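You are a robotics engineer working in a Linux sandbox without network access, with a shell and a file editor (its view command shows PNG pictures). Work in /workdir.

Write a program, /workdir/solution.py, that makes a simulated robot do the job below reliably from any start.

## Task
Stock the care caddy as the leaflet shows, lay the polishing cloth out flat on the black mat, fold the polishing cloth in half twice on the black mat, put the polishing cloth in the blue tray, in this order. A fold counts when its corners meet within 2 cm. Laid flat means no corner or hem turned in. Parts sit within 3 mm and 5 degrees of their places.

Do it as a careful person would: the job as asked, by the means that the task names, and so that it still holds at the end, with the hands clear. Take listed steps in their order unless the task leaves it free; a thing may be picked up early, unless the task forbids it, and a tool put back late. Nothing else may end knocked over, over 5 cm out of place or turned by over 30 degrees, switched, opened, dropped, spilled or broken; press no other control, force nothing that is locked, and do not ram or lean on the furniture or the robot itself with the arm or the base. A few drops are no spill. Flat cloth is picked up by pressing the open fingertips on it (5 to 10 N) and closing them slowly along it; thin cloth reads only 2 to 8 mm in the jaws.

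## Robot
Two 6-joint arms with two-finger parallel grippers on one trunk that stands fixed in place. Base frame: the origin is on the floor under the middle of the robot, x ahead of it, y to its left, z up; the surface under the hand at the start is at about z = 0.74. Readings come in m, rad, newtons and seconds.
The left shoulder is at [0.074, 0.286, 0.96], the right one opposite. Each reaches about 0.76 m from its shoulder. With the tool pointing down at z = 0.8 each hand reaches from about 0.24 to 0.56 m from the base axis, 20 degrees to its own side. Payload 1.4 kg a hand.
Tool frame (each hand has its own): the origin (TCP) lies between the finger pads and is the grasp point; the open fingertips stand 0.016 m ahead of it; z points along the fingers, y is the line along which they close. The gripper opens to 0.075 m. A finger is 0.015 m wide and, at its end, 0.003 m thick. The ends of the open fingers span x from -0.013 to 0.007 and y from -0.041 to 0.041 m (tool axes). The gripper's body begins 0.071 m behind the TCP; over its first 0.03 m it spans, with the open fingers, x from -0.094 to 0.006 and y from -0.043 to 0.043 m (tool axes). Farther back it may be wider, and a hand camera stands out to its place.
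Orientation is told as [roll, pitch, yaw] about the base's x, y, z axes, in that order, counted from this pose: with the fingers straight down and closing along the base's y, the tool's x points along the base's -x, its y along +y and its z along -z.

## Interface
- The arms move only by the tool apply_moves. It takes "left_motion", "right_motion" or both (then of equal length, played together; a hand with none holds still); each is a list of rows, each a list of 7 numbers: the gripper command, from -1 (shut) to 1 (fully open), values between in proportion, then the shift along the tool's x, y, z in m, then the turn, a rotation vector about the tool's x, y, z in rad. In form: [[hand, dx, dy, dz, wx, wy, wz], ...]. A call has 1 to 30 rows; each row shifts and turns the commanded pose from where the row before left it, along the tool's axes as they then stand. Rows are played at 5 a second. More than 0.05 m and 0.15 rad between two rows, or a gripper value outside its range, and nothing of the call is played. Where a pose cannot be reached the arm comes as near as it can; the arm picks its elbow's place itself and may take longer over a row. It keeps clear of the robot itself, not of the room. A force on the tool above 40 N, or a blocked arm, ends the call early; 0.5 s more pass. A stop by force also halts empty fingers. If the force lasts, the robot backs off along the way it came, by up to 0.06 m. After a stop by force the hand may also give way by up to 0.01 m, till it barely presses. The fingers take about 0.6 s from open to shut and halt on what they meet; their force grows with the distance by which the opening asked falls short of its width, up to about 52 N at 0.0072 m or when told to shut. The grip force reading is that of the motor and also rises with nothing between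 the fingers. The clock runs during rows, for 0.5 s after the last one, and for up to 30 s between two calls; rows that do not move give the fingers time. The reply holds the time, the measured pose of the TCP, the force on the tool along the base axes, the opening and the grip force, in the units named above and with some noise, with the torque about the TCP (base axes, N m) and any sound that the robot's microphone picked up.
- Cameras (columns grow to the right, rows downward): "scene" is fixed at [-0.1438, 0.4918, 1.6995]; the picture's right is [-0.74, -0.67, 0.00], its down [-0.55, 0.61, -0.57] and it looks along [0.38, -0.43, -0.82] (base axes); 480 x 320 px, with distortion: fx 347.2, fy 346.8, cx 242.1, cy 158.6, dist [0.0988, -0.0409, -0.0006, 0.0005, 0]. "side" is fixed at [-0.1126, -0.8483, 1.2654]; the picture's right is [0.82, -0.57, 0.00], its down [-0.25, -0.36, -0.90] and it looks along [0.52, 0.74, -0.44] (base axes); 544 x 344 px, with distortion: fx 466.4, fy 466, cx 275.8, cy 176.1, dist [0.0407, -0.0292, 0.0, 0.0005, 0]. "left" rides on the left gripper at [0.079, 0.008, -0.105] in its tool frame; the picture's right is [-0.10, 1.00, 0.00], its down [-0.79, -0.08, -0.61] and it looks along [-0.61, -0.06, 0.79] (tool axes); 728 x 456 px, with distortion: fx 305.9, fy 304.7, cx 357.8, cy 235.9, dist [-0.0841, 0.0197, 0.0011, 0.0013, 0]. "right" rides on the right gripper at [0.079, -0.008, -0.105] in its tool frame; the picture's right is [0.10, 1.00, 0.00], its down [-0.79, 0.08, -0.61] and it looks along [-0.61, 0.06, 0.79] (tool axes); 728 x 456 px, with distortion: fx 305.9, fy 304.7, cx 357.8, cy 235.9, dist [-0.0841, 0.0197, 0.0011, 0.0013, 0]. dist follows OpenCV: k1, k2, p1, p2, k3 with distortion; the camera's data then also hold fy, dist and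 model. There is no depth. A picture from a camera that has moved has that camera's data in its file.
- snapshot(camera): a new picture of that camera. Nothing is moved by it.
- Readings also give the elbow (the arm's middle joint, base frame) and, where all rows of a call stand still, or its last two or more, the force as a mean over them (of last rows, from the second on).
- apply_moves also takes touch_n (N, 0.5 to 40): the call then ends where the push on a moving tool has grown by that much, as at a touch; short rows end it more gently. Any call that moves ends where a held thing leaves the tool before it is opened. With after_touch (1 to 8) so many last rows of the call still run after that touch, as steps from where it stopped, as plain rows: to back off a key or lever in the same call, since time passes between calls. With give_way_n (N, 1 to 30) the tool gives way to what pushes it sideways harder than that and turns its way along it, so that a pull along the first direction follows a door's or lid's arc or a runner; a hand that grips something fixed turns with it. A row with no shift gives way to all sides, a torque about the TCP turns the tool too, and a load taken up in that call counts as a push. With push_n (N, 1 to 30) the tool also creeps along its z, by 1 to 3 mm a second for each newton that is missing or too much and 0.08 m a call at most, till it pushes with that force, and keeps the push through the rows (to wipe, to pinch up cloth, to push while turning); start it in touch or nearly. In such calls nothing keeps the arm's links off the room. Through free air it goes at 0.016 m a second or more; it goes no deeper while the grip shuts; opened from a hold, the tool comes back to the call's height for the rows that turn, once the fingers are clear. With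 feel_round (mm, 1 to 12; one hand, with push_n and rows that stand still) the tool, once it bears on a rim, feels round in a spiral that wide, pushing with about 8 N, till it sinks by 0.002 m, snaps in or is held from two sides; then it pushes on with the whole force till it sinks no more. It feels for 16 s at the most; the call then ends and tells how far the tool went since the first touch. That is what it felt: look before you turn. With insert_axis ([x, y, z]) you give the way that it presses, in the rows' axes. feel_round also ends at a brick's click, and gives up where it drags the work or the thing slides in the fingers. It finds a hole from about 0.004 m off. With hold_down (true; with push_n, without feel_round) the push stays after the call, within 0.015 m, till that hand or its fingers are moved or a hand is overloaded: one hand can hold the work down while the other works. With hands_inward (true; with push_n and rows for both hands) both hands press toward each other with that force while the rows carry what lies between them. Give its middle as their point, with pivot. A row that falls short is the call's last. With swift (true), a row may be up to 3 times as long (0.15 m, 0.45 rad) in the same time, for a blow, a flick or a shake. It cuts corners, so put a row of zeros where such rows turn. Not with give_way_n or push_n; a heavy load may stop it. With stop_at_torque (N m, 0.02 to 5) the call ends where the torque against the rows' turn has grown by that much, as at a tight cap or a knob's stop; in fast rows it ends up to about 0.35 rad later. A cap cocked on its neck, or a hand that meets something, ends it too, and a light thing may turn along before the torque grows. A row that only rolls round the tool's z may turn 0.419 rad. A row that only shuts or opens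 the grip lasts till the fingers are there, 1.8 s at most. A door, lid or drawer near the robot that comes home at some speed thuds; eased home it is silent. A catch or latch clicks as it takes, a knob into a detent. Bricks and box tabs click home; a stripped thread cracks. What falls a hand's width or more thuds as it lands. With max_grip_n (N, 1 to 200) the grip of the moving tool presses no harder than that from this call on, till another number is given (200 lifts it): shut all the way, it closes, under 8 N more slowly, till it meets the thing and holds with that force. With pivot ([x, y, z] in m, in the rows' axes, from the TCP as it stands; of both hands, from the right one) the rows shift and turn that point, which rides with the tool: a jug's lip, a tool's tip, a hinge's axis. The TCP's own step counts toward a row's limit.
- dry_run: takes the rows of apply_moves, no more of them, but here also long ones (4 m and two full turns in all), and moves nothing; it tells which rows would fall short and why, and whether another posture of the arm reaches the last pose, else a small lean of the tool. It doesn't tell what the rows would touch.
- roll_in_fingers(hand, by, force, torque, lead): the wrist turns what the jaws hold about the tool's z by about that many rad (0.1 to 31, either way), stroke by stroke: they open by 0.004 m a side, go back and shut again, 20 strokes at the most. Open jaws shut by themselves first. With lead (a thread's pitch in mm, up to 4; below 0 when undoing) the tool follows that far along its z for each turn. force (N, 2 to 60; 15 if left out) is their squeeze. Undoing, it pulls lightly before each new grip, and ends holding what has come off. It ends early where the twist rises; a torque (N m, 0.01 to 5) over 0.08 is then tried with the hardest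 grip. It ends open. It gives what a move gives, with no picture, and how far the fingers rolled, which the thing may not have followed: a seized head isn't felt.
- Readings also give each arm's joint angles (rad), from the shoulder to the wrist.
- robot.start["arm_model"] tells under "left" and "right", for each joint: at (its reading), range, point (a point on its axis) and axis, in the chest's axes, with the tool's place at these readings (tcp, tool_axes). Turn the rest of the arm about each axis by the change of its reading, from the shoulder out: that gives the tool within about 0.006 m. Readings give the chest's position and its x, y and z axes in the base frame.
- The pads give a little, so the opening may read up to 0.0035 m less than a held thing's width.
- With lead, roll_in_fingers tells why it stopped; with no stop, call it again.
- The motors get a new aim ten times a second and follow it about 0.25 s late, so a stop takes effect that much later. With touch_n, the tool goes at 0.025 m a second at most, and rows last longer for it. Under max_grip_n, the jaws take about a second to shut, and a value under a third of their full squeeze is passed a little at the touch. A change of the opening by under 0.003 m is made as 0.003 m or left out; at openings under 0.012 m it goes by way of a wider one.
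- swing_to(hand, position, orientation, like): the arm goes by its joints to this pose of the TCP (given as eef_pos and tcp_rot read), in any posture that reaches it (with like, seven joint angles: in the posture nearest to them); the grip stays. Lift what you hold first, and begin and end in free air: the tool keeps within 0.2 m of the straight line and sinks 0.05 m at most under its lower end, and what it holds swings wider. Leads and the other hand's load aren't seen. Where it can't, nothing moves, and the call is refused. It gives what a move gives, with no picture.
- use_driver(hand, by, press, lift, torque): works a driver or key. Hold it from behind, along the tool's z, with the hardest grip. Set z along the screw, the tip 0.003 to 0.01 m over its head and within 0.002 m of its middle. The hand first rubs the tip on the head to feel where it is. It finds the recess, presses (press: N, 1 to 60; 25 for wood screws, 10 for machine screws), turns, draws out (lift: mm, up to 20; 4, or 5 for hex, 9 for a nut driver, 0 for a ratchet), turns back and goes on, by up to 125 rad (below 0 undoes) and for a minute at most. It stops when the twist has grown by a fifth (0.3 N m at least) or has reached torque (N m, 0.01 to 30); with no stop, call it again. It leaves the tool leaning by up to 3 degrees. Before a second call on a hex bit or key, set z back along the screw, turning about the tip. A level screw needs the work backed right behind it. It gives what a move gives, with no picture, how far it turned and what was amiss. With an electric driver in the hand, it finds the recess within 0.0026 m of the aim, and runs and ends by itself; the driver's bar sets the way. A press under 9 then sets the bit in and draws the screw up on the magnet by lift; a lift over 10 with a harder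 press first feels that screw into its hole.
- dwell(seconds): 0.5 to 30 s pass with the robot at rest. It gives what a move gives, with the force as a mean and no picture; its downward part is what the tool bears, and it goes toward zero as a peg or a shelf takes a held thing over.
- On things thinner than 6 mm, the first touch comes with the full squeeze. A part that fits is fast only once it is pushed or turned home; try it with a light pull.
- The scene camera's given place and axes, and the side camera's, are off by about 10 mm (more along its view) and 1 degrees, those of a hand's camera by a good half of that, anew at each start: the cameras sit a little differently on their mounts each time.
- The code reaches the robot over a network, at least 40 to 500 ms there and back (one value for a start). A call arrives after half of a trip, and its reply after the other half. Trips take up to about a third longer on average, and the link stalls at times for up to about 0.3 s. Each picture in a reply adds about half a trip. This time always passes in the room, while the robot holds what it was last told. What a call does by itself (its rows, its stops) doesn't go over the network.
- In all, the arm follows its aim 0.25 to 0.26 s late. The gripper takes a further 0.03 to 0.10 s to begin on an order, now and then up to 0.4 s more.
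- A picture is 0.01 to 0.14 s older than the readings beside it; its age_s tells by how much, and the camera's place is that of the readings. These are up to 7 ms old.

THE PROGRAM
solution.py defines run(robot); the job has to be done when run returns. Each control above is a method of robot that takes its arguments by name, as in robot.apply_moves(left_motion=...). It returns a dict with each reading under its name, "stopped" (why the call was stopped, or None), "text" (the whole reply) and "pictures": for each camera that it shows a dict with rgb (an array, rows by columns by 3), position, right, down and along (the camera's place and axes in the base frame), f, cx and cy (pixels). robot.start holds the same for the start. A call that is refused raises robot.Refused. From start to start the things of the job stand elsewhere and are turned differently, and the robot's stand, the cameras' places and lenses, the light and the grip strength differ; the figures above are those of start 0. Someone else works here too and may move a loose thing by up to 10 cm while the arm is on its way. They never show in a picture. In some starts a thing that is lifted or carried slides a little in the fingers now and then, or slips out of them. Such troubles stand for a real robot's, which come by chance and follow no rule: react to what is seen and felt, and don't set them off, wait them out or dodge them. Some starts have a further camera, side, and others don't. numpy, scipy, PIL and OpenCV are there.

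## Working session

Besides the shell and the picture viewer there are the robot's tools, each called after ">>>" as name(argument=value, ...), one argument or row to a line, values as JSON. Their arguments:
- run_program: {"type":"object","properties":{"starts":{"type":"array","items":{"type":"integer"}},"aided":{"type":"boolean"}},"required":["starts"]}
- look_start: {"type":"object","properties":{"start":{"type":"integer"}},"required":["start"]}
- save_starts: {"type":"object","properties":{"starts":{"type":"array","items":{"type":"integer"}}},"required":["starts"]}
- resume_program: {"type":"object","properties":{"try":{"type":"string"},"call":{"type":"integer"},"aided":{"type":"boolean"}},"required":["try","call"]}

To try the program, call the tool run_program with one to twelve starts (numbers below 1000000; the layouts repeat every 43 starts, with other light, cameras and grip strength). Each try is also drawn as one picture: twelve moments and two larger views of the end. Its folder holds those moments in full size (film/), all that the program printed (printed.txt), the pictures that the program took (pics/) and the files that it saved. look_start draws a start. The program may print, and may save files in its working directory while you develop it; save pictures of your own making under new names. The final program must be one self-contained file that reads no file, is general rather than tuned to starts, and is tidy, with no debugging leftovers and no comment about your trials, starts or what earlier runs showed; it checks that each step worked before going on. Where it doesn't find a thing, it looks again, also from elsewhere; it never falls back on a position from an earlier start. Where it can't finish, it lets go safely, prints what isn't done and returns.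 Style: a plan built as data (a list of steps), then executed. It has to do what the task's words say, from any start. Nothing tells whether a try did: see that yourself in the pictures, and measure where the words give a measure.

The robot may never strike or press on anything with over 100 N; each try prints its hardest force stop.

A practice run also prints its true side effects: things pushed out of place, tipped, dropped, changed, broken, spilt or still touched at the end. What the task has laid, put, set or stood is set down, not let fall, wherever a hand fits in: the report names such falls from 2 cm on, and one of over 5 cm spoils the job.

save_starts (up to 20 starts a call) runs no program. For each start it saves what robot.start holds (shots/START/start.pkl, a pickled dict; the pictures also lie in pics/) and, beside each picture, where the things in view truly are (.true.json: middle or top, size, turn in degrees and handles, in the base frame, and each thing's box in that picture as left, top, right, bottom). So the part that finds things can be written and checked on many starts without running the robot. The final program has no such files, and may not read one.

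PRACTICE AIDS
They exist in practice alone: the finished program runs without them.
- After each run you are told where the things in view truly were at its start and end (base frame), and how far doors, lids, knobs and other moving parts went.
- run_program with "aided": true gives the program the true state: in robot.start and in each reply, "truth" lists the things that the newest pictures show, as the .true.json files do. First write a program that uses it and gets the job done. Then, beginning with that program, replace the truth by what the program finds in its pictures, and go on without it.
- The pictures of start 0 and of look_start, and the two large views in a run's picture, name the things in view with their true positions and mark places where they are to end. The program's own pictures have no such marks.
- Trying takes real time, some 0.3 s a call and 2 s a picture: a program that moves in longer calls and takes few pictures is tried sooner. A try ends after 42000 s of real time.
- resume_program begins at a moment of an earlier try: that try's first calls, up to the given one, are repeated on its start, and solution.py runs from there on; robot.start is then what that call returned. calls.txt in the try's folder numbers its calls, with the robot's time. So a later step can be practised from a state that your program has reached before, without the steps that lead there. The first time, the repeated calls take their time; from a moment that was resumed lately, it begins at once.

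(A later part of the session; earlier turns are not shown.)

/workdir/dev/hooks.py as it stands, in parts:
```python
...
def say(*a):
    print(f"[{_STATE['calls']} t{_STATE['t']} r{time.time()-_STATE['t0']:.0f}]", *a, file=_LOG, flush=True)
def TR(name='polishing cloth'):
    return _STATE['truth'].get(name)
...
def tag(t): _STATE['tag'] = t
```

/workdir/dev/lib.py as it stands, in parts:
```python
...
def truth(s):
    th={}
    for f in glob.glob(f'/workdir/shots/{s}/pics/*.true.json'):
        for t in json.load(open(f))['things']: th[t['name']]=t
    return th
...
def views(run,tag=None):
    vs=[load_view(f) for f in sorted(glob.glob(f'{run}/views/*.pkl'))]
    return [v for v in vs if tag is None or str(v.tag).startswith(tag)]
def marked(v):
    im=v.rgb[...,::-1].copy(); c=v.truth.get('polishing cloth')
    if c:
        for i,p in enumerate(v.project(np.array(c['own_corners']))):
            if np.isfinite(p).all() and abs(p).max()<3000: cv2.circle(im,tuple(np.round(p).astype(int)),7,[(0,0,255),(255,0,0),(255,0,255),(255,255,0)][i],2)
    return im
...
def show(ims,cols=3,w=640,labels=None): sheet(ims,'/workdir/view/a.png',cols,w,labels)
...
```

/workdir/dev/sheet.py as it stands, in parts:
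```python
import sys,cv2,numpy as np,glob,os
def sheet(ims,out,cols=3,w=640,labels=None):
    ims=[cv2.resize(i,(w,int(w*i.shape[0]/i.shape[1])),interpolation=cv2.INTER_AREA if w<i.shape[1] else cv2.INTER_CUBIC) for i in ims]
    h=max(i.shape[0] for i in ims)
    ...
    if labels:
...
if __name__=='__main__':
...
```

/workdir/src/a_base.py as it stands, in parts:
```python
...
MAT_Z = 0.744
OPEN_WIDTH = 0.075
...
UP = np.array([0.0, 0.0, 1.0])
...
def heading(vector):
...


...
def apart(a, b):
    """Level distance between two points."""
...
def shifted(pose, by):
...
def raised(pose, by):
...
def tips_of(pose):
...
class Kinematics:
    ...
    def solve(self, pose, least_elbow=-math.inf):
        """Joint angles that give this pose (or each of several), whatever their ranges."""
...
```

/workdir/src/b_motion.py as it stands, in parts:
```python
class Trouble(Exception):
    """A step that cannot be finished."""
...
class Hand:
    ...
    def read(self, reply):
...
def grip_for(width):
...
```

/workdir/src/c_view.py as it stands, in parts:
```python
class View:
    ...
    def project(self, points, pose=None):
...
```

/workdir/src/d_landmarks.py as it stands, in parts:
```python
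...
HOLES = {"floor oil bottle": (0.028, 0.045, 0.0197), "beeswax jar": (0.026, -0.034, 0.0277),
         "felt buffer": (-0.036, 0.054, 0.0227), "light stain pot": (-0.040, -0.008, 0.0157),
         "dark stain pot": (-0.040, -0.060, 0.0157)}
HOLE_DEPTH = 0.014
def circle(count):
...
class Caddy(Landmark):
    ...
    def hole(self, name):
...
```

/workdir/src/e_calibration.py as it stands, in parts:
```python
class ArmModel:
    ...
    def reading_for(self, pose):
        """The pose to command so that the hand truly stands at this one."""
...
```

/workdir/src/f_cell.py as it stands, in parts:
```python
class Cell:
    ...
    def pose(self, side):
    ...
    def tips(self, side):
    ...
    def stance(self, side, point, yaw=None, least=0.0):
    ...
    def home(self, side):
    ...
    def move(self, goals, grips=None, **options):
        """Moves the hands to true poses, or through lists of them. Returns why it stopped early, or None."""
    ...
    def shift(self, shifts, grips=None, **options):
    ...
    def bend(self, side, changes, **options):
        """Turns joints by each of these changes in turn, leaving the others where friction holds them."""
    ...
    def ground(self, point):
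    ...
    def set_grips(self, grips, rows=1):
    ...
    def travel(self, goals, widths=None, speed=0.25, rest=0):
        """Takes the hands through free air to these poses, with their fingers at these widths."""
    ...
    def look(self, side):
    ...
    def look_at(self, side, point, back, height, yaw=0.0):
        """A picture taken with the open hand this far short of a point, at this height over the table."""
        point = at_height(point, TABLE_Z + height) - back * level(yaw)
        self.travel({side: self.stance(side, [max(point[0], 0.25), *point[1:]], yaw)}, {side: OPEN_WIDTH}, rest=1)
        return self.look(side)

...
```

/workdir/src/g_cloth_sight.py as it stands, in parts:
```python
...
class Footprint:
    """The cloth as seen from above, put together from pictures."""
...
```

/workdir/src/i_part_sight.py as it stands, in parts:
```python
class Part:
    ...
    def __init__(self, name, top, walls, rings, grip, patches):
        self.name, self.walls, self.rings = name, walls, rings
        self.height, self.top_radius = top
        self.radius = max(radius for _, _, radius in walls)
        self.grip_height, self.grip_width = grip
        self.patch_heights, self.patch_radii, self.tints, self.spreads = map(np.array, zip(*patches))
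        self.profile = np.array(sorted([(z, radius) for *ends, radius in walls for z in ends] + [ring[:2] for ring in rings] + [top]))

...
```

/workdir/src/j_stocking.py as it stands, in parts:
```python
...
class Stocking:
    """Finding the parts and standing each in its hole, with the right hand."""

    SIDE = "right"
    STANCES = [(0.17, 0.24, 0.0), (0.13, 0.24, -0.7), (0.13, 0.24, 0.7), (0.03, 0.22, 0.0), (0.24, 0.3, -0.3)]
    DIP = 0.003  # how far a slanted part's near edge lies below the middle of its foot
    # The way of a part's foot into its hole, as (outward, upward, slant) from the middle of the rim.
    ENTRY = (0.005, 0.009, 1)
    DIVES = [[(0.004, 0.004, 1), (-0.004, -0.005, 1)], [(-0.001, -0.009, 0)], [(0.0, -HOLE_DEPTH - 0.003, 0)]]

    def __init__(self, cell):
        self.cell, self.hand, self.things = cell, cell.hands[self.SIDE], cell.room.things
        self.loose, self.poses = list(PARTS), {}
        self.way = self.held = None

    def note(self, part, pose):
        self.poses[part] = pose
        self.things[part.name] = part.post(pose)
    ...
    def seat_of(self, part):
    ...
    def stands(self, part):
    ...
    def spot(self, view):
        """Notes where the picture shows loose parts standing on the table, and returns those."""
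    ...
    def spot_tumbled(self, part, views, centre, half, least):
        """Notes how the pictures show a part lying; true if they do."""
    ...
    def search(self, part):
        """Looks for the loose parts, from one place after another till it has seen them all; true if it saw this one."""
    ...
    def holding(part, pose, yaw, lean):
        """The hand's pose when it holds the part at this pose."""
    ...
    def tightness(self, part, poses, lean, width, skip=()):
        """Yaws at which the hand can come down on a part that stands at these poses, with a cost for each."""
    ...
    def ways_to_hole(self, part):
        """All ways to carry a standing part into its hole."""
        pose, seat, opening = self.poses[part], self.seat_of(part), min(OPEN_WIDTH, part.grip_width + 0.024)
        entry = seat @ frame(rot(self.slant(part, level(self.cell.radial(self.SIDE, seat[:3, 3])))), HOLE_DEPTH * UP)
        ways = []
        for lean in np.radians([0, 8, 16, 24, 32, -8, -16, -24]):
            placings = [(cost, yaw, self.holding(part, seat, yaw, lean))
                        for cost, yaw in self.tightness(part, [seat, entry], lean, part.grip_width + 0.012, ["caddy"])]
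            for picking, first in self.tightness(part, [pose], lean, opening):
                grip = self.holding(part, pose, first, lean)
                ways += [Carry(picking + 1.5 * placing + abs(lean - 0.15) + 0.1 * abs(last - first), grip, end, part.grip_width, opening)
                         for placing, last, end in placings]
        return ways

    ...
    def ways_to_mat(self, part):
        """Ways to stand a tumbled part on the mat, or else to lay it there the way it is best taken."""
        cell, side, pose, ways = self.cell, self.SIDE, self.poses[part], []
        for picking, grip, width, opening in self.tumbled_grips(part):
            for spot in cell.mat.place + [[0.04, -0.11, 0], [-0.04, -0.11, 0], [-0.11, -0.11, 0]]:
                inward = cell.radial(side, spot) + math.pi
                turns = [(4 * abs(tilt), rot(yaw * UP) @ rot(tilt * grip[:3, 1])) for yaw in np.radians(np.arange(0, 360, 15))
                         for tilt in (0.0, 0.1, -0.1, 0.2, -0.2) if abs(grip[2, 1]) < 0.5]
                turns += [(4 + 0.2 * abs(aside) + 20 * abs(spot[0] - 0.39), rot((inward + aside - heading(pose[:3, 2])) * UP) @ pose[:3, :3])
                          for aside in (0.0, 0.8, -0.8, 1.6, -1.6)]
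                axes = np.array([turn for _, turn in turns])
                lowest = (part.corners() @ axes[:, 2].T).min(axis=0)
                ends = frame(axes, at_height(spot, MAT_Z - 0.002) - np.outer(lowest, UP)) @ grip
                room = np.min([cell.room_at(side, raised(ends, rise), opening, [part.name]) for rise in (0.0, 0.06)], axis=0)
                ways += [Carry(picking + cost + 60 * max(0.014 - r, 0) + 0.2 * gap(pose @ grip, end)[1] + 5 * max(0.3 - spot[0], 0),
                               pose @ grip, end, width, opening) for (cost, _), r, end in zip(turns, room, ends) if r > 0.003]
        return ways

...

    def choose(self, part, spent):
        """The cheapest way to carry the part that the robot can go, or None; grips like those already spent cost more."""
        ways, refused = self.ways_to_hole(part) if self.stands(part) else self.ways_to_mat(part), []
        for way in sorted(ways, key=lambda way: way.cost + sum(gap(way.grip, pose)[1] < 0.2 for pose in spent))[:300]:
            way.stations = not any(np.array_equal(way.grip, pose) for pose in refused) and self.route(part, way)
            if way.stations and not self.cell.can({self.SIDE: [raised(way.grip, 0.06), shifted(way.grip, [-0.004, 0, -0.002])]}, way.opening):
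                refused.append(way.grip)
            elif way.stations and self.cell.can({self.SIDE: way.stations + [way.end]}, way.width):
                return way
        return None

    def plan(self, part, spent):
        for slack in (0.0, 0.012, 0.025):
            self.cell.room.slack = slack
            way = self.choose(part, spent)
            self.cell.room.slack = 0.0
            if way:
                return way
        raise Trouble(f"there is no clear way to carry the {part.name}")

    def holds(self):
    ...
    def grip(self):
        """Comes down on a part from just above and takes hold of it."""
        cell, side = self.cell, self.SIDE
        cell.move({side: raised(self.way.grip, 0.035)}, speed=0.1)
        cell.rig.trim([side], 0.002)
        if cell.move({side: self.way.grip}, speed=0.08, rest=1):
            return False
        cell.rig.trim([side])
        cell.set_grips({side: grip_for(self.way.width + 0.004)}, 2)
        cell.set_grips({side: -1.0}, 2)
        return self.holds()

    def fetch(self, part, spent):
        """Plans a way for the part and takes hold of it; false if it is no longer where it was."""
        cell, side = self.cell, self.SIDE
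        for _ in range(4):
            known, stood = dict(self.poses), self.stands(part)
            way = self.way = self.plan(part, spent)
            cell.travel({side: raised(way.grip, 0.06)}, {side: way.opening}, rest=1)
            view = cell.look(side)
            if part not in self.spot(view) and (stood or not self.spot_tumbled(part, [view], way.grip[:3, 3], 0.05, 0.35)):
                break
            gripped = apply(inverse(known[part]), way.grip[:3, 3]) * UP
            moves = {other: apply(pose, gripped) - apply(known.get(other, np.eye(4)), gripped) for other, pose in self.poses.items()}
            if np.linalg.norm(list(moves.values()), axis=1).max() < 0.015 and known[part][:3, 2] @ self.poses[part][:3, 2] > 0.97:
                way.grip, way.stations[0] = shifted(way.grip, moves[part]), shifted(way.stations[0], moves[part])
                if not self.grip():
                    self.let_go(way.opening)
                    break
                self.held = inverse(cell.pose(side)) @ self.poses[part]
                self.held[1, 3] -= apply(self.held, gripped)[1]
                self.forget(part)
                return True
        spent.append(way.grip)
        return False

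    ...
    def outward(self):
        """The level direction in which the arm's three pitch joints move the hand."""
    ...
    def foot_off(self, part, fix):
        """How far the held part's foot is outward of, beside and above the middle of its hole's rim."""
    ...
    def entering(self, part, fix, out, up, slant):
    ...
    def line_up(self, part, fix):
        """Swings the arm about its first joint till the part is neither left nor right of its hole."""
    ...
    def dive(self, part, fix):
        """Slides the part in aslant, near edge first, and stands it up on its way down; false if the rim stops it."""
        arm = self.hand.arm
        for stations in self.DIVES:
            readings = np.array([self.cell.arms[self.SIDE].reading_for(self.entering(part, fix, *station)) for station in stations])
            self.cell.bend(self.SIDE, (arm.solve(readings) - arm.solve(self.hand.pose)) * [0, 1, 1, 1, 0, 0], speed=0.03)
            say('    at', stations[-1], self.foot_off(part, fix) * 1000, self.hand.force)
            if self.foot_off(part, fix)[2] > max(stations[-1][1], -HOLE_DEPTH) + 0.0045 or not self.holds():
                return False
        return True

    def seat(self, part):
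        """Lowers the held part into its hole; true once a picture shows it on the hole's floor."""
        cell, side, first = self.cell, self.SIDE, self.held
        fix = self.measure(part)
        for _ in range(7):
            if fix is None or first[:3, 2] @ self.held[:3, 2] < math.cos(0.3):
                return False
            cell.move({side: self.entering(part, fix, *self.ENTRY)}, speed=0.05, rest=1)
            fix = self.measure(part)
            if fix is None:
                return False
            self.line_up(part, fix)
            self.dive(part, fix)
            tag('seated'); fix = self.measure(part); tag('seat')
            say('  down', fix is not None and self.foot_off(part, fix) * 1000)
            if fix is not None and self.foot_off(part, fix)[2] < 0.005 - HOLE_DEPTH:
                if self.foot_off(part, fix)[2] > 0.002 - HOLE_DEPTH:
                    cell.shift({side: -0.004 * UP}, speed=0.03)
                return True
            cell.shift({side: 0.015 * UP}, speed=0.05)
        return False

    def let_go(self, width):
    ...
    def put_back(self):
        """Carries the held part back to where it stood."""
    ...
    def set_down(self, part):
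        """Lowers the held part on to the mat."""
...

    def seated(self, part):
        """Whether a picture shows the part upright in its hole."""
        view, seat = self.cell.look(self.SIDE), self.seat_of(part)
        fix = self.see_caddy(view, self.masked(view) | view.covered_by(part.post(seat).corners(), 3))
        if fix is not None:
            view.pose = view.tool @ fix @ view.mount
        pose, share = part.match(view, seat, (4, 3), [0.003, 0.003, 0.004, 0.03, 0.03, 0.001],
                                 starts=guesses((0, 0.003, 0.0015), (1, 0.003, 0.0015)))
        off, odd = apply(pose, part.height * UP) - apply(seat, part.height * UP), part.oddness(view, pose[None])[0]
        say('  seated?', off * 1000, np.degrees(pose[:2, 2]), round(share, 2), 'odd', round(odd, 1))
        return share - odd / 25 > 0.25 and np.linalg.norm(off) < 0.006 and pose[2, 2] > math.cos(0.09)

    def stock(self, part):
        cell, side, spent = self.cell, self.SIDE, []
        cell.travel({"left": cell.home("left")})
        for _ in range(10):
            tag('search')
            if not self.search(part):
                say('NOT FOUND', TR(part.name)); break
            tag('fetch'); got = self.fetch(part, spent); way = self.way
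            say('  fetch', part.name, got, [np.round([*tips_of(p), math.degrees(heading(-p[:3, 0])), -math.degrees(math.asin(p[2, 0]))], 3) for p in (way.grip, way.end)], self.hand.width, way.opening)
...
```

View /workdir/view/a.png

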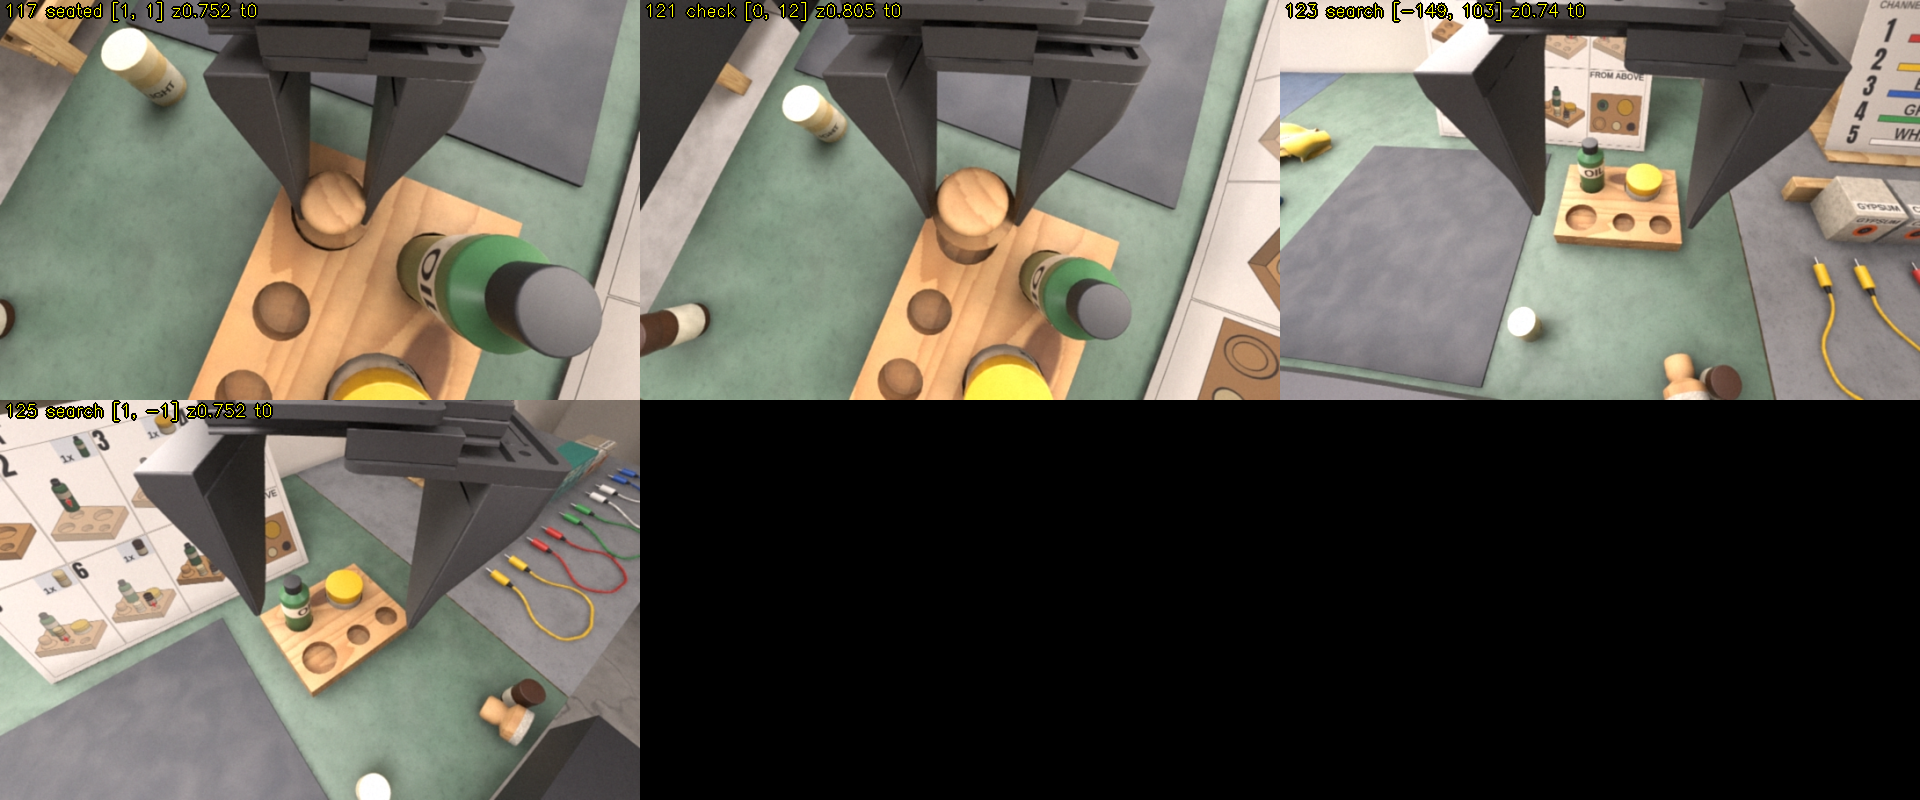

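```bash
cd /workdir && cp -r src bak_src_054 && python3 - <<'E'
import re
p='src/j_stocking.py'; s=open(p).read()
def rep(a,b,n=1):
    global s
    assert s.count(a)>=1,a
    s=s.replace(a,b) if n==0 else s.replace(a,b,n)
rep('''    ENTRY = (0.005, 0.009, 1)
    DIVES = [[(0.004, 0.004, 1), (-0.004, -0.005, 1)], [(-0.001, -0.009, 0)], [(0.0, -HOLE_DEPTH - 0.003, 0)]]
''','''    ENTRY = (0.006, 0.009, 1)
    DIVE = [(0.004, 0.0, 1), (-0.003, -0.005, 1), (-0.001, -0.009, 0), (0.0, -HOLE_DEPTH - 0.003, 0)]
    TRIES = [(0, 0), (0, 0), (0.002, 0.0015), (0.002, -0.0015), (-0.003, 0)]  # outward and sideways of where the hole is seen
''')
rep('''        for lean in np.radians([0, 8, 16, 24, 32, -8, -16, -24]):
            placings = [(cost, yaw, self.holding(part, seat, yaw, lean))
                        for cost, yaw in self.tightness(part, [seat, entry], lean, part.grip_width + 0.012, ["caddy"])]''',
'''        for lean in np.radians([0, 8, 16, 24, 32]):
            placings = [(cost, yaw, self.holding(part, seat, yaw, lean))
                        for cost, yaw in self.tightness(part, [seat, entry], lean, part.free_width, ["caddy"])]''')
rep('''        """Ways to stand a tumbled part on the mat, or else to lay it there the way it is best taken."""''','''        """Ways to stand a part on the mat, or else to lay it there the way it is best taken."""''')
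rep('''    def choose(self, part, spent):
        """The cheapest way to carry the part that the robot can go, or None; grips like those already spent cost more."""
        ways, refused = self.ways_to_hole(part) if self.stands(part) else self.ways_to_mat(part), []
''','''    def choose(self, part, ways, spent):
        """The cheapest of these ways that the robot can go, or None; grips like those already spent cost more."""
        refused = []
''')
rep('''        for slack in (0.0, 0.012, 0.025):
            self.cell.room.slack = slack
            way = self.choose(part, spent)
''','''        """A way into the hole; or to the mat, for a better grip, where there is none or it keeps failing."""
        kinds = [self.ways_to_hole, self.ways_to_mat] if self.stands(part) else [self.ways_to_mat]
        for slack, kind in itertools.product((0.0, 0.012, 0.025), kinds[::-1] if len(spent) % 3 == 2 else kinds):
            self.cell.room.slack = slack
            way = self.choose(part, kind(part), spent)
''')
rep('''            if part not in self.spot(view) and (stood or not self.spot_tumbled(part, [view], way.grip[:3, 3], 0.05, 0.35)):''',
'''            if part not in self.spot(view) and not self.spot_tumbled(part, [view], way.grip[:3, 3], 0.06, 0.5 if stood else 0.35):''')
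rep('''        for stations in self.DIVES:
            readings = np.array([self.cell.arms[self.SIDE].reading_for(self.entering(part, fix, *station)) for station in stations])
            self.cell.bend(self.SIDE, (arm.solve(readings) - arm.solve(self.hand.pose)) * [0, 1, 1, 1, 0, 0], speed=0.03)
            say('    at', stations[-1], self.foot_off(part, fix) * 1000, self.hand.force)
            if self.foot_off(part, fix)[2] > max(stations[-1][1], -HOLE_DEPTH) + 0.0045 or not self.holds():
                return False
        return True
''','''        for station in self.DIVE:
            for _ in range(2):
                reading = self.cell.arms[self.SIDE].reading_for(self.entering(part, fix, *station))
                self.cell.bend(self.SIDE, [(arm.solve(reading) - arm.solve(self.hand.pose)) * [0, 1, 1, 1, 0, 0]], speed=0.03)
                say('    at', station, self.foot_off(part, fix) * 1000, self.hand.force)
                short = self.foot_off(part, fix)[2] - max(station[1], -HOLE_DEPTH)
                if short < 0.003 or self.hand.force[2] > 5:
                    break
            if short > 0.0055 or not self.holds():
                return
''')
rep('''        """Slides the part in aslant, near edge first, and stands it up on its way down; false if the rim stops it."""''',
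'''        """Slides the part in aslant, near edge first, and stands it up on its way down, unless the rim stops it."""''')
rep('''        for _ in range(7):
            if fix is None or first''','''        for out, aside in self.TRIES:
            if fix is None or first''')
rep('''            self.line_up(part, fix)
            self.dive(part, fix)
''','''            fix = shifted(fix, -cell.pose(side)[:3, :3].T @ (out * self.outward() + aside * np.cross(UP, self.outward())))
            self.line_up(part, fix)
            self.dive(part, fix)
''')
rep('''        cell, side = self.cell, self.SIDE
        cell.set_grips({side: max(self.hand.grip, grip_for(width))}, 3)
''','''        cell, side = self.cell, self.SIDE
        if self.hand.force[2] > 4:
            cell.shift({side: min(self.hand.force[2] - 2, 10) / 1500 * UP})
        cell.set_grips({side: max(self.hand.grip, grip_for(width))}, 3)
''')
i=s.index('    def stock(self, part):')
s=s[:i]+'''    def attempt(self, part, spent):
        """Finds the part, takes it and carries it one way; true if it is then seen in its hole."""
        cell, side = self.cell, self.SIDE
        tag('search')
        if not self.search(part):
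            raise Trouble(f"the {part.name} was not found")
        tag('fetch'); got = self.fetch(part, spent); way = self.way
        say('  fetch', part.name, got, str([np.round([*tips_of(p), math.degrees(heading(-p[:3, 0])), -math.degrees(math.asin(p[2, 0]))], 3).tolist() for p in (way.grip, way.end)]).replace(' ', ''), self.hand.width)
        if not got:
            return False
        tag('seat')
        carried = not cell.move({side: way.stations}, speed=0.1) and self.holds()
        if cell.ground(way.end[:3, 3]) == MAT_Z:
            if carried:
                self.set_down(part)
            self.let_go(way.opening); say('RIGHTED', carried)
            return False
        done = carried and self.seat(part)
        if not done and self.holds():
            spent += [way.grip, way.grip]; say('PUT BACK')
            self.put_back()
        self.let_go(part.free_width if done else way.opening)
        tag('check' if done else 'lost')
        ok = self.seated(part, cell.look(side)) or done and self.seated(part, cell.look_at(side, cell.caddy.place, 0.08, 0.15)); t = TR(part.name); say('  RESULT', part.name, done, ok, ((np.array(t['centre']) - TR('care caddy')['centre'])[:2] - HOLES[part.name][:2]) * 1000, t['foot_top_z'], t['tilt'])
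        return ok

    def stock(self, part):
        spent = []
        self.cell.travel({"left": self.cell.home("left")})
        for _ in range(8):
            with contextlib.suppress(Hindered):
                if self.attempt(part, spent):
                    self.loose.remove(part)
                    return self.note(part, self.seat_of(part))
        raise Trouble(f"the {part.name} could not be put in its hole")
'''
rep('''    def seated(self, part):
        """Whether a picture shows the part upright in its hole."""
        view, seat = self.cell.look(self.SIDE), self.seat_of(part)
''','''    def seated(self, part, view):
        """Whether the picture shows the part upright in its hole."""
        seat = self.seat_of(part)
''')
rep('''            cell.travel({side: raised(way.grip, 0.06)}, {side: way.opening}, rest=1)
            view = cell.look(side)
''','''            try:
                cell.travel({side: raised(way.grip, 0.06)}, {side: way.opening}, rest=1)
            except Hindered:
                break
            view = cell.look(side)
''')
open(p,'w').write(s)
p='src/i_part_sight.py'; s=open(p).read()
rep('''        self.grip_height, self.grip_width = grip
''','''        self.grip_height, self.grip_width = grip
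        self.free_width = 2 * self.radius + 0.011
''')
open(p,'w').write(s)
p='src/f_cell.py'; s=open(p).read()
rep('''        self.travel({side: self.stance(side, [max(point[0], 0.25), *point[1:]], yaw)}, {side: OPEN_WIDTH}, rest=1)
        return self.look(side)''','''        with contextlib.suppress(Hindered):
            self.travel({side: self.stance(side, [max(point[0], 0.25), *point[1:]], yaw)}, {side: OPEN_WIDTH}, rest=1)
        return self.look(side)''')
open(p,'w').write(s)
E
head -30 src/a_base.py; grep -n -B3 -A8 "joint 4 at" runs/054_start28/log.txt | cut -c1-330 | head -24
```

```text
import math
import re

import cv2
import numpy as np
from scipy import ndimage, signal
from scipy.spatial.transform import Rotation

SIDES = ("left", "right")
TABLE_Z = 0.740
MAT_Z = 0.744
OPEN_WIDTH = 0.075
FINGERTIPS = np.array([0.002, 0.0, 0.016])
FINGERS_DOWN = np.diag([-1.0, 1.0, -1.0])
UP = np.array([0.0, 0.0, 1.0])


def other_side(side):
    return SIDES[1 - SIDES.index(side)]


def rot(vector):
    vector = np.array(vector, float)
    return Rotation.from_rotvec(vector.reshape(-1, 3)).as_matrix().reshape(vector.shape + (3,))


def rotvec(matrix):
    return Rotation.from_matrix(matrix).as_rotvec()


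45-[162 t260.2 r512]   down [ -1.436   1.627 -11.379]
46-[166 t264.9 r522]   seated? [ 0.582 -1.534 -1.048] [-0.289  0.456] 1.0 odd 3.5
47-[166 t264.9 r522]   RESULT beeswax jar True True [ 1. -2.] [0.752, 0.792] 0
48:[168 t267.2 r524]    note apply_moves {} {'right hand out of reach, approached as far as the arm can': 'row 2 (row 2: joint 4 at its end (1 is at the shoulder); short by 0.011 m and 0.035 rad)'}
49:[169 t268.0 r525]    note apply_moves {} {'right hand out of reach, approached as far as the arm can': 'row 1 (row 1: joint 4 at its end (1 is at the shoulder); short by 0.015 m and 0.017 rad)'}
50-[171 t271.6 r529] TROUBLE a hand could not get to where it was sent
51-[184 t286.6 r548] TROUBLE a hand could not get to where it was sent
52-[203 t307.7 r576]   fetch dark stain pot True [array([  0.413,  -0.435,   0.766, -21.248,   8.   ]), array([  0.367,  -0.36 ,   0.778, -55.994,   8.   ])] 0.0288 0.054
53-[205 t310.1 r582]   held 0.88 1 [-3.057 -0.29 ]
54-[207 t311.8 r586]   held 0.79 1 [-3.175 -0.169]
55-[207 t311.8 r587]     aside [ 3.175  0.672 12.268]
56-[208 t313.2 r589]     aside [ 3.078  0.648 12.273]
57-[209 t313.9 r591]     aside [ 3.096  0.554 12.171]
```

```bash
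cd /workdir && sed -i '1s/.*/import contextlib\nimport itertools\nimport math/' src/a_base.py && cat dev/seq.py && ls -d runs/009_* runs/011_* runs/012_* | tr '\n' ' ' && for d in runs/012_start*; do echo "${d##*_}: $(grep -E ' act |FLAT|drape ' $d/log.txt | sed -E 's/.*\] +//; s/act //' | awk '{printf "%s(%s%s) ", $1,$2,$3}' | cut -c1-200)"; done
```

```text
from lib import *
run=sys.argv[1]; ims=[];labs=[]; N=int(os.environ.get('N',8))
for s in sys.argv[2:]:
    vs=views(f'runs/{run}_start{s}','over'); row=[]
    for a,b in zip(vs[::2],vs[1::2]): row.append((drawtop([a,b],a.mat,0.26),f'{s}:{a.name[:3]} {a.truth["polishing cloth"]["lies_open"]}'))
    row=row[:N]+[(np.zeros((521,521,3),np.uint8),'')]*(N-len(row))
    ims+=[r[0] for r in row]; labs+=[r[1] for r in row]
show(ims,int(os.environ.get('C',N)),int(os.environ.get('W',250)),labs)
runs/009_start0 runs/009_start1 runs/009_start10 runs/009_start11 runs/009_start2 runs/009_start3 runs/009_start4 runs/009_start5 runs/009_start8 runs/009_start9 runs/011_start0 runs/011_start1 runs/011_start10 runs/011_start11 runs/011_start2 runs/011_start3 runs/011_start4 runs/011_start5 runs/011_start6 runs/011_start7 runs/011_start8 runs/011_start9 runs/012_start0 runs/012_start1 runs/012_start10 runs/012_start11 runs/012_start13 runs/012_start2 runs/012_start3 runs/012_start31 runs/012_start5 runs/012_start6 runs/012_start8 runs/012_start9 start0: drape(None0.7433879699289633) any(None1) adj(12) adj(23) adj(12) adj(03) adj(03) adj(03) adj(01) 
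start1: drape(None2.181704262989535) any(0None) adj(03) adj(12) FLAT(3) 
start10: drape(11.3016123395849024) apex(32) adj(32) adj(30) adj(32) adj(21) adj(03) adj(32) adj(03) adj(32) adj(03) 
start11: drape(10.3551464085127069) adj(21) adj(32) FLAT(2) 
start13: drape(None1.4593376185314915) 
start2: drape(10.40583171717155175) adj(23) adj(32) drape(3None) any(3None) drape(3None) any(3None) adj(01) adj(32) 
start3: drape(None0.9865357745526773) any(3None) adj(01) adj(32) adj(01) adj(32) adj(01) adj(32) adj(01) 
start31: drape(None0.9913923997055831) skew(None3) adj(32) FLAT(2) 
start5: drape(10.7295682291368724) adj(23) adj(32) drape(1None) skew(None3) adj(30) FLAT(5) 
start6: drape(None0.9845439254323091) adj(21) adj(30) adj(10) FLAT(3) 
start8: drape(None1.3007368459681161) skew(None3) adj(30) adj(32) FLAT(3) 
start9: drape(None1.4061457330597857) skew(13) adj(03) adj(32) adj(03) adj(23) FLAT(5) 
```

```bash
cd /workdir && N=8 W=240 ./py dev/seq.py 012 0 1 10 2 3 5 8 9
```

```text
(no output)
```

View /workdir/view/a.png

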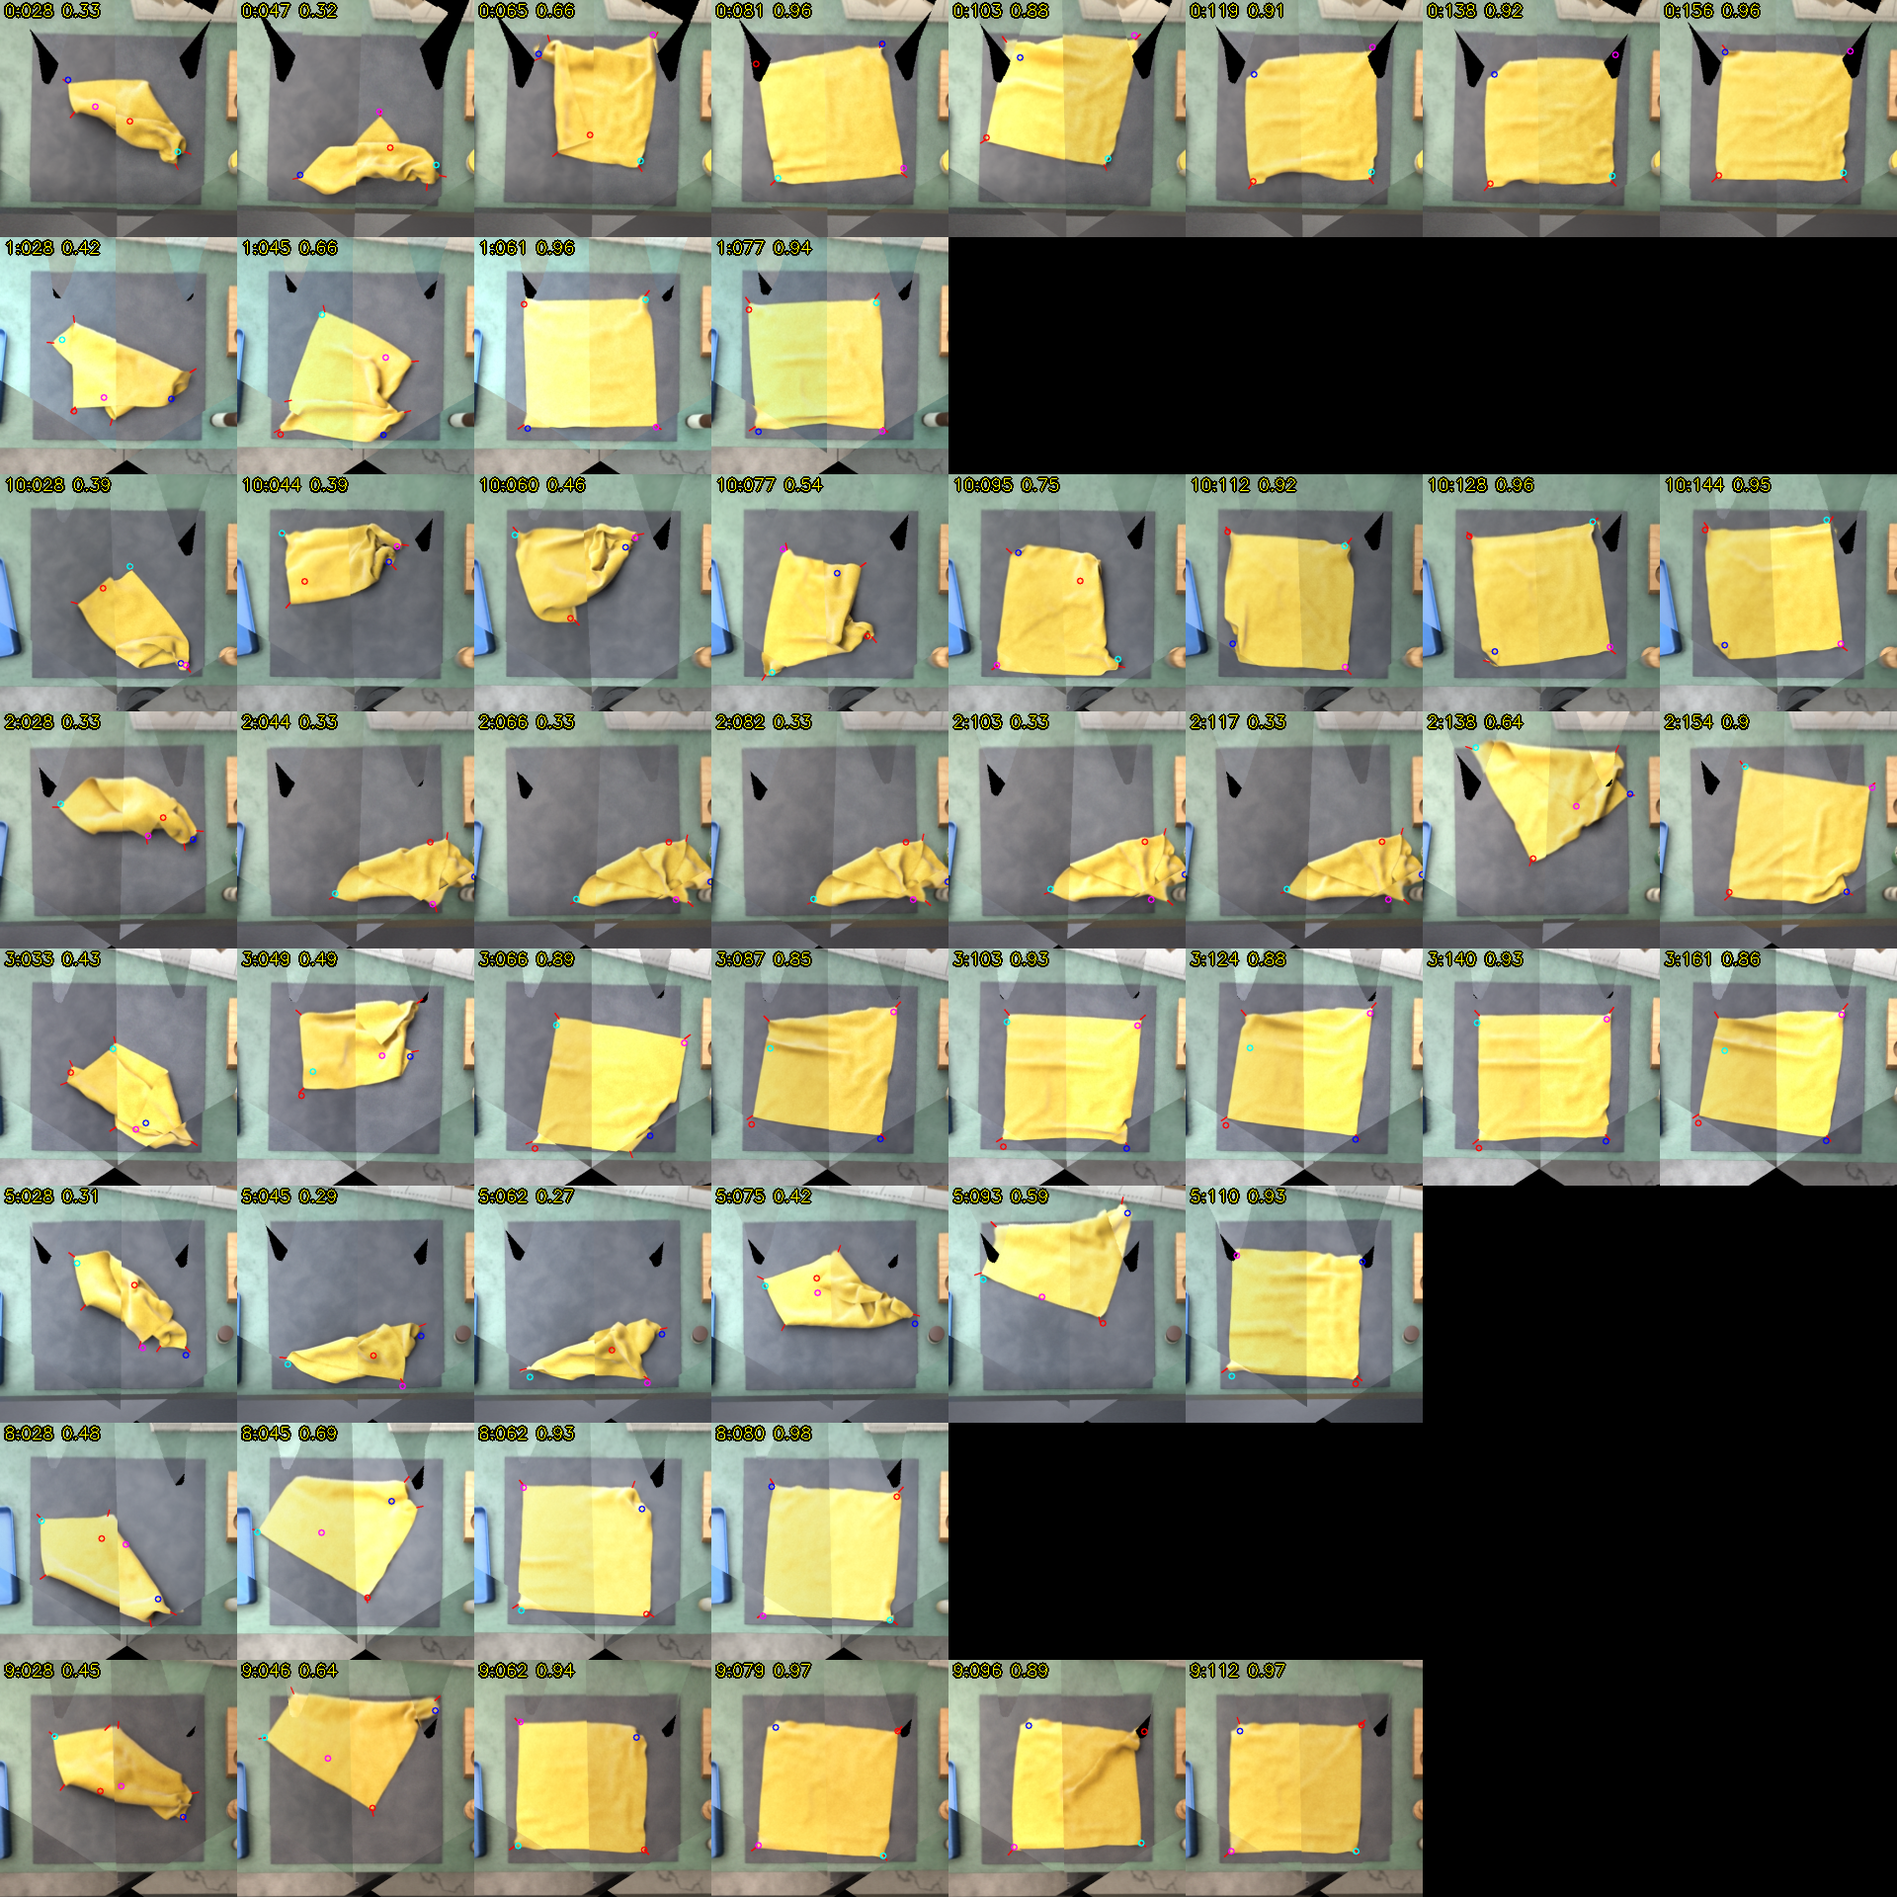

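```bash
cd /workdir && cat > dev/t.py <<'E'
from lib import *
ims=[];labs=[]
for run in sorted(glob.glob('runs/009_start*')+glob.glob('runs/011_start*')+glob.glob('runs/012_start*')):
    vs=views(run,'over')
    for a,b in zip(vs[::2],vs[1::2]):
        t=a.truth['polishing cloth']
        if t['lies_open']<0.88: continue
        k=np.array(t['own_corners'])
        for i in range(4):
            o=k[(i+1)%4]+k[(i-1)%4]-k[(i+2)%4]
            if apart(o,k[i])>0.028 and (k[i]-o)@(k.mean(0)-o)>0.003 and apart(k[i],k[(i+2)%4])<0.375:
                v=min((a,b),key=lambda v:np.linalg.norm(v.pose[:3,3]-k[i])); p=v.project(k[i]).astype(int)
                im=marked(v) if 0 else v.rgb[...,::-1].copy(); cv2.circle(im,tuple(p),1,(0,0,255),-1)
                c=cv2.getRectSubPix(im,(90,90),tuple(map(float,p)))
                ims.append(cv2.resize(c[::-1,::-1],(230,230),interpolation=cv2.INTER_CUBIC)); labs.append(f"{run[6:8]}_{run[14:]}:{a.name[:3]} z{k[i][2]:.3f} {t['lies_open']}")
print(t,len(ims)); show(ims[:40],8,230,labs[:40])
E
./py dev/t.py
```

```text
{'name': 'polishing cloth', 'centre': [0.38, -0.1, 0.746], 'corners': [[0.24, -0.233, 0.748], [0.517, -0.245, 0.75], [0.505, 0.037, 0.745], [0.24, 0.041, 0.75]], 'top_z': 0.756, 'own_corners': [[0.517, -0.245, 0.75], [0.504, 0.022, 0.745], [0.24, 0.041, 0.75], [0.24, -0.233, 0.748]], 'lies_open': 0.97} 10
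```

View /workdir/view/a.png

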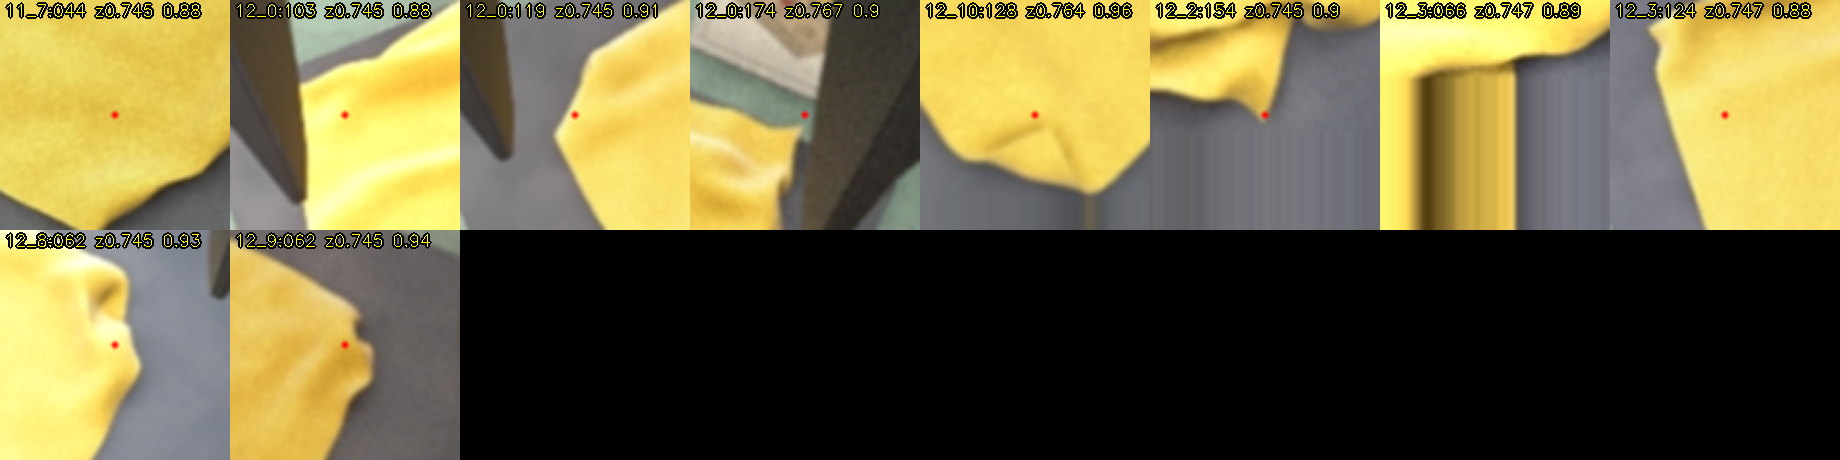

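```bash
cd /workdir && cat > dev/t_tips.py <<'E'
from lib import *
D=[]
for run in sorted(glob.glob('runs/009_start*')+glob.glob('runs/011_start*')+glob.glob('runs/012_start*')):
    vs=views(run,'over')
    for a,b in zip(vs[::2],vs[1::2]):
        t=a.truth['polishing cloth']; f=Footprint([a,b],a.mat,0.3,MAT_Z+0.003)
        if f.area<0.01: continue
        D.append(dict(name=f"{run[6:8]}_{run[14:]}:{a.name[:3]}",k=np.array(t['own_corners']),open=t['lies_open'],outline=f.outline,free=f.free,area=f.area,middle=f.middle,tips=[t.__dict__ for t in f.tips()]))
pickle.dump(D,open('dev/tips.pkl','wb')); print(len(D))
E
time ./py dev/t_tips.py; cat > dev/t.py <<'E'
from lib import *
D=pickle.load(open('dev/tips.pkl','rb')); X=[];Y=[]
for d in D:
    if d['open']>0.85: continue
    for t in d['tips']:
        ds=np.sort(np.linalg.norm((d['k']-t['point'])[:,:2],axis=1))
        X.append([np.degrees(t['angle']),np.degrees(t['blunt']),min(t['arms']),max(t['arms']),apart(t['point'],d['middle'])]); Y.append(ds[0]<0.02 and ds[1]>0.035)
X=np.array(X);Y=np.array(Y); print(len(Y),Y.mean())
for j,(n,bins) in enumerate([('angle',[0,55,65,75,85,95,105,115,140]),('blunt',[0,80,90,100,110,120,130,180]),('minarm',[-1,.02,.03,.045,.06,.09,.4]),('maxarm',[-1,.03,.05,.08,.12,.2,.4]),('far',[0,.06,.09,.12,.15,.18,.4])]):
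    print(n,' '.join(f"{a}-{b}:{Y[(X[:,j]>a)&(X[:,j]<=b)].mean():.2f}({((X[:,j]>a)&(X[:,j]<=b)).sum()})" for a,b in zip(bins,bins[1:])))
print([ (round(d['area'],4),d['open']) for d in D if d['open']>0.9])
E
./py dev/t.py 2>&1 | sed 's/np.float64//g'
```

```text
183
638 0.5329153605015674
angle 0-55:0.75(36) 55-65:0.62(13) 65-75:0.83(35) 75-85:0.66(61) 85-95:0.71(112) 95-105:0.65(137) 105-115:0.42(105) 115-140:0.17(139)
blunt 0-80:0.63(38) 80-90:0.67(15) 90-100:0.70(33) 100-110:0.64(85) 110-120:0.62(117) 120-130:0.56(135) 130-180:0.38(215)
minarm -1-0.02:0.23(48) 0.02-0.03:0.49(132) 0.03-0.045:0.53(194) 0.045-0.06:0.56(71) 0.06-0.09:0.61(79) 0.09-0.4:0.65(114)
maxarm -1-0.03:0.18(28) 0.03-0.05:0.53(105) 0.05-0.08:0.51(134) 0.08-0.12:0.49(102) 0.12-0.2:0.44(103) 0.2-0.4:0.69(166)
far 0-0.06:0.00(1) 0.06-0.09:0.32(22) 0.09-0.12:0.37(137) 0.12-0.15:0.38(149) 0.15-0.18:0.63(256) 0.18-0.4:0.89(73)
[((0.077), 0.93), ((0.0761), 0.91), ((0.079), 0.96), ((0.0788), 0.96), ((0.0744), 0.91), ((0.0751), 0.92), ((0.0787), 0.96), ((0.0789), 0.96), ((0.0767), 0.94), ((0.0757), 0.92), ((0.0787), 0.96), ((0.0785), 0.95), ((0.0779), 0.95), ((0.0774), 0.93), ((0.0768), 0.94), ((0.0757), 0.93), ((0.0772), 0.93), ((0.0789), 0.97), ((0.0763), 0.93), ((0.0786), 0.96), ((0.0783), 0.96), ((0.076), 0.93), ((0.0792), 0.98), ((0.0773), 0.94), ((0.08), 0.97), ((0.0792), 0.97)]
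real	0m43.524s
user	0m42.027s
sys	0m1.589s
```

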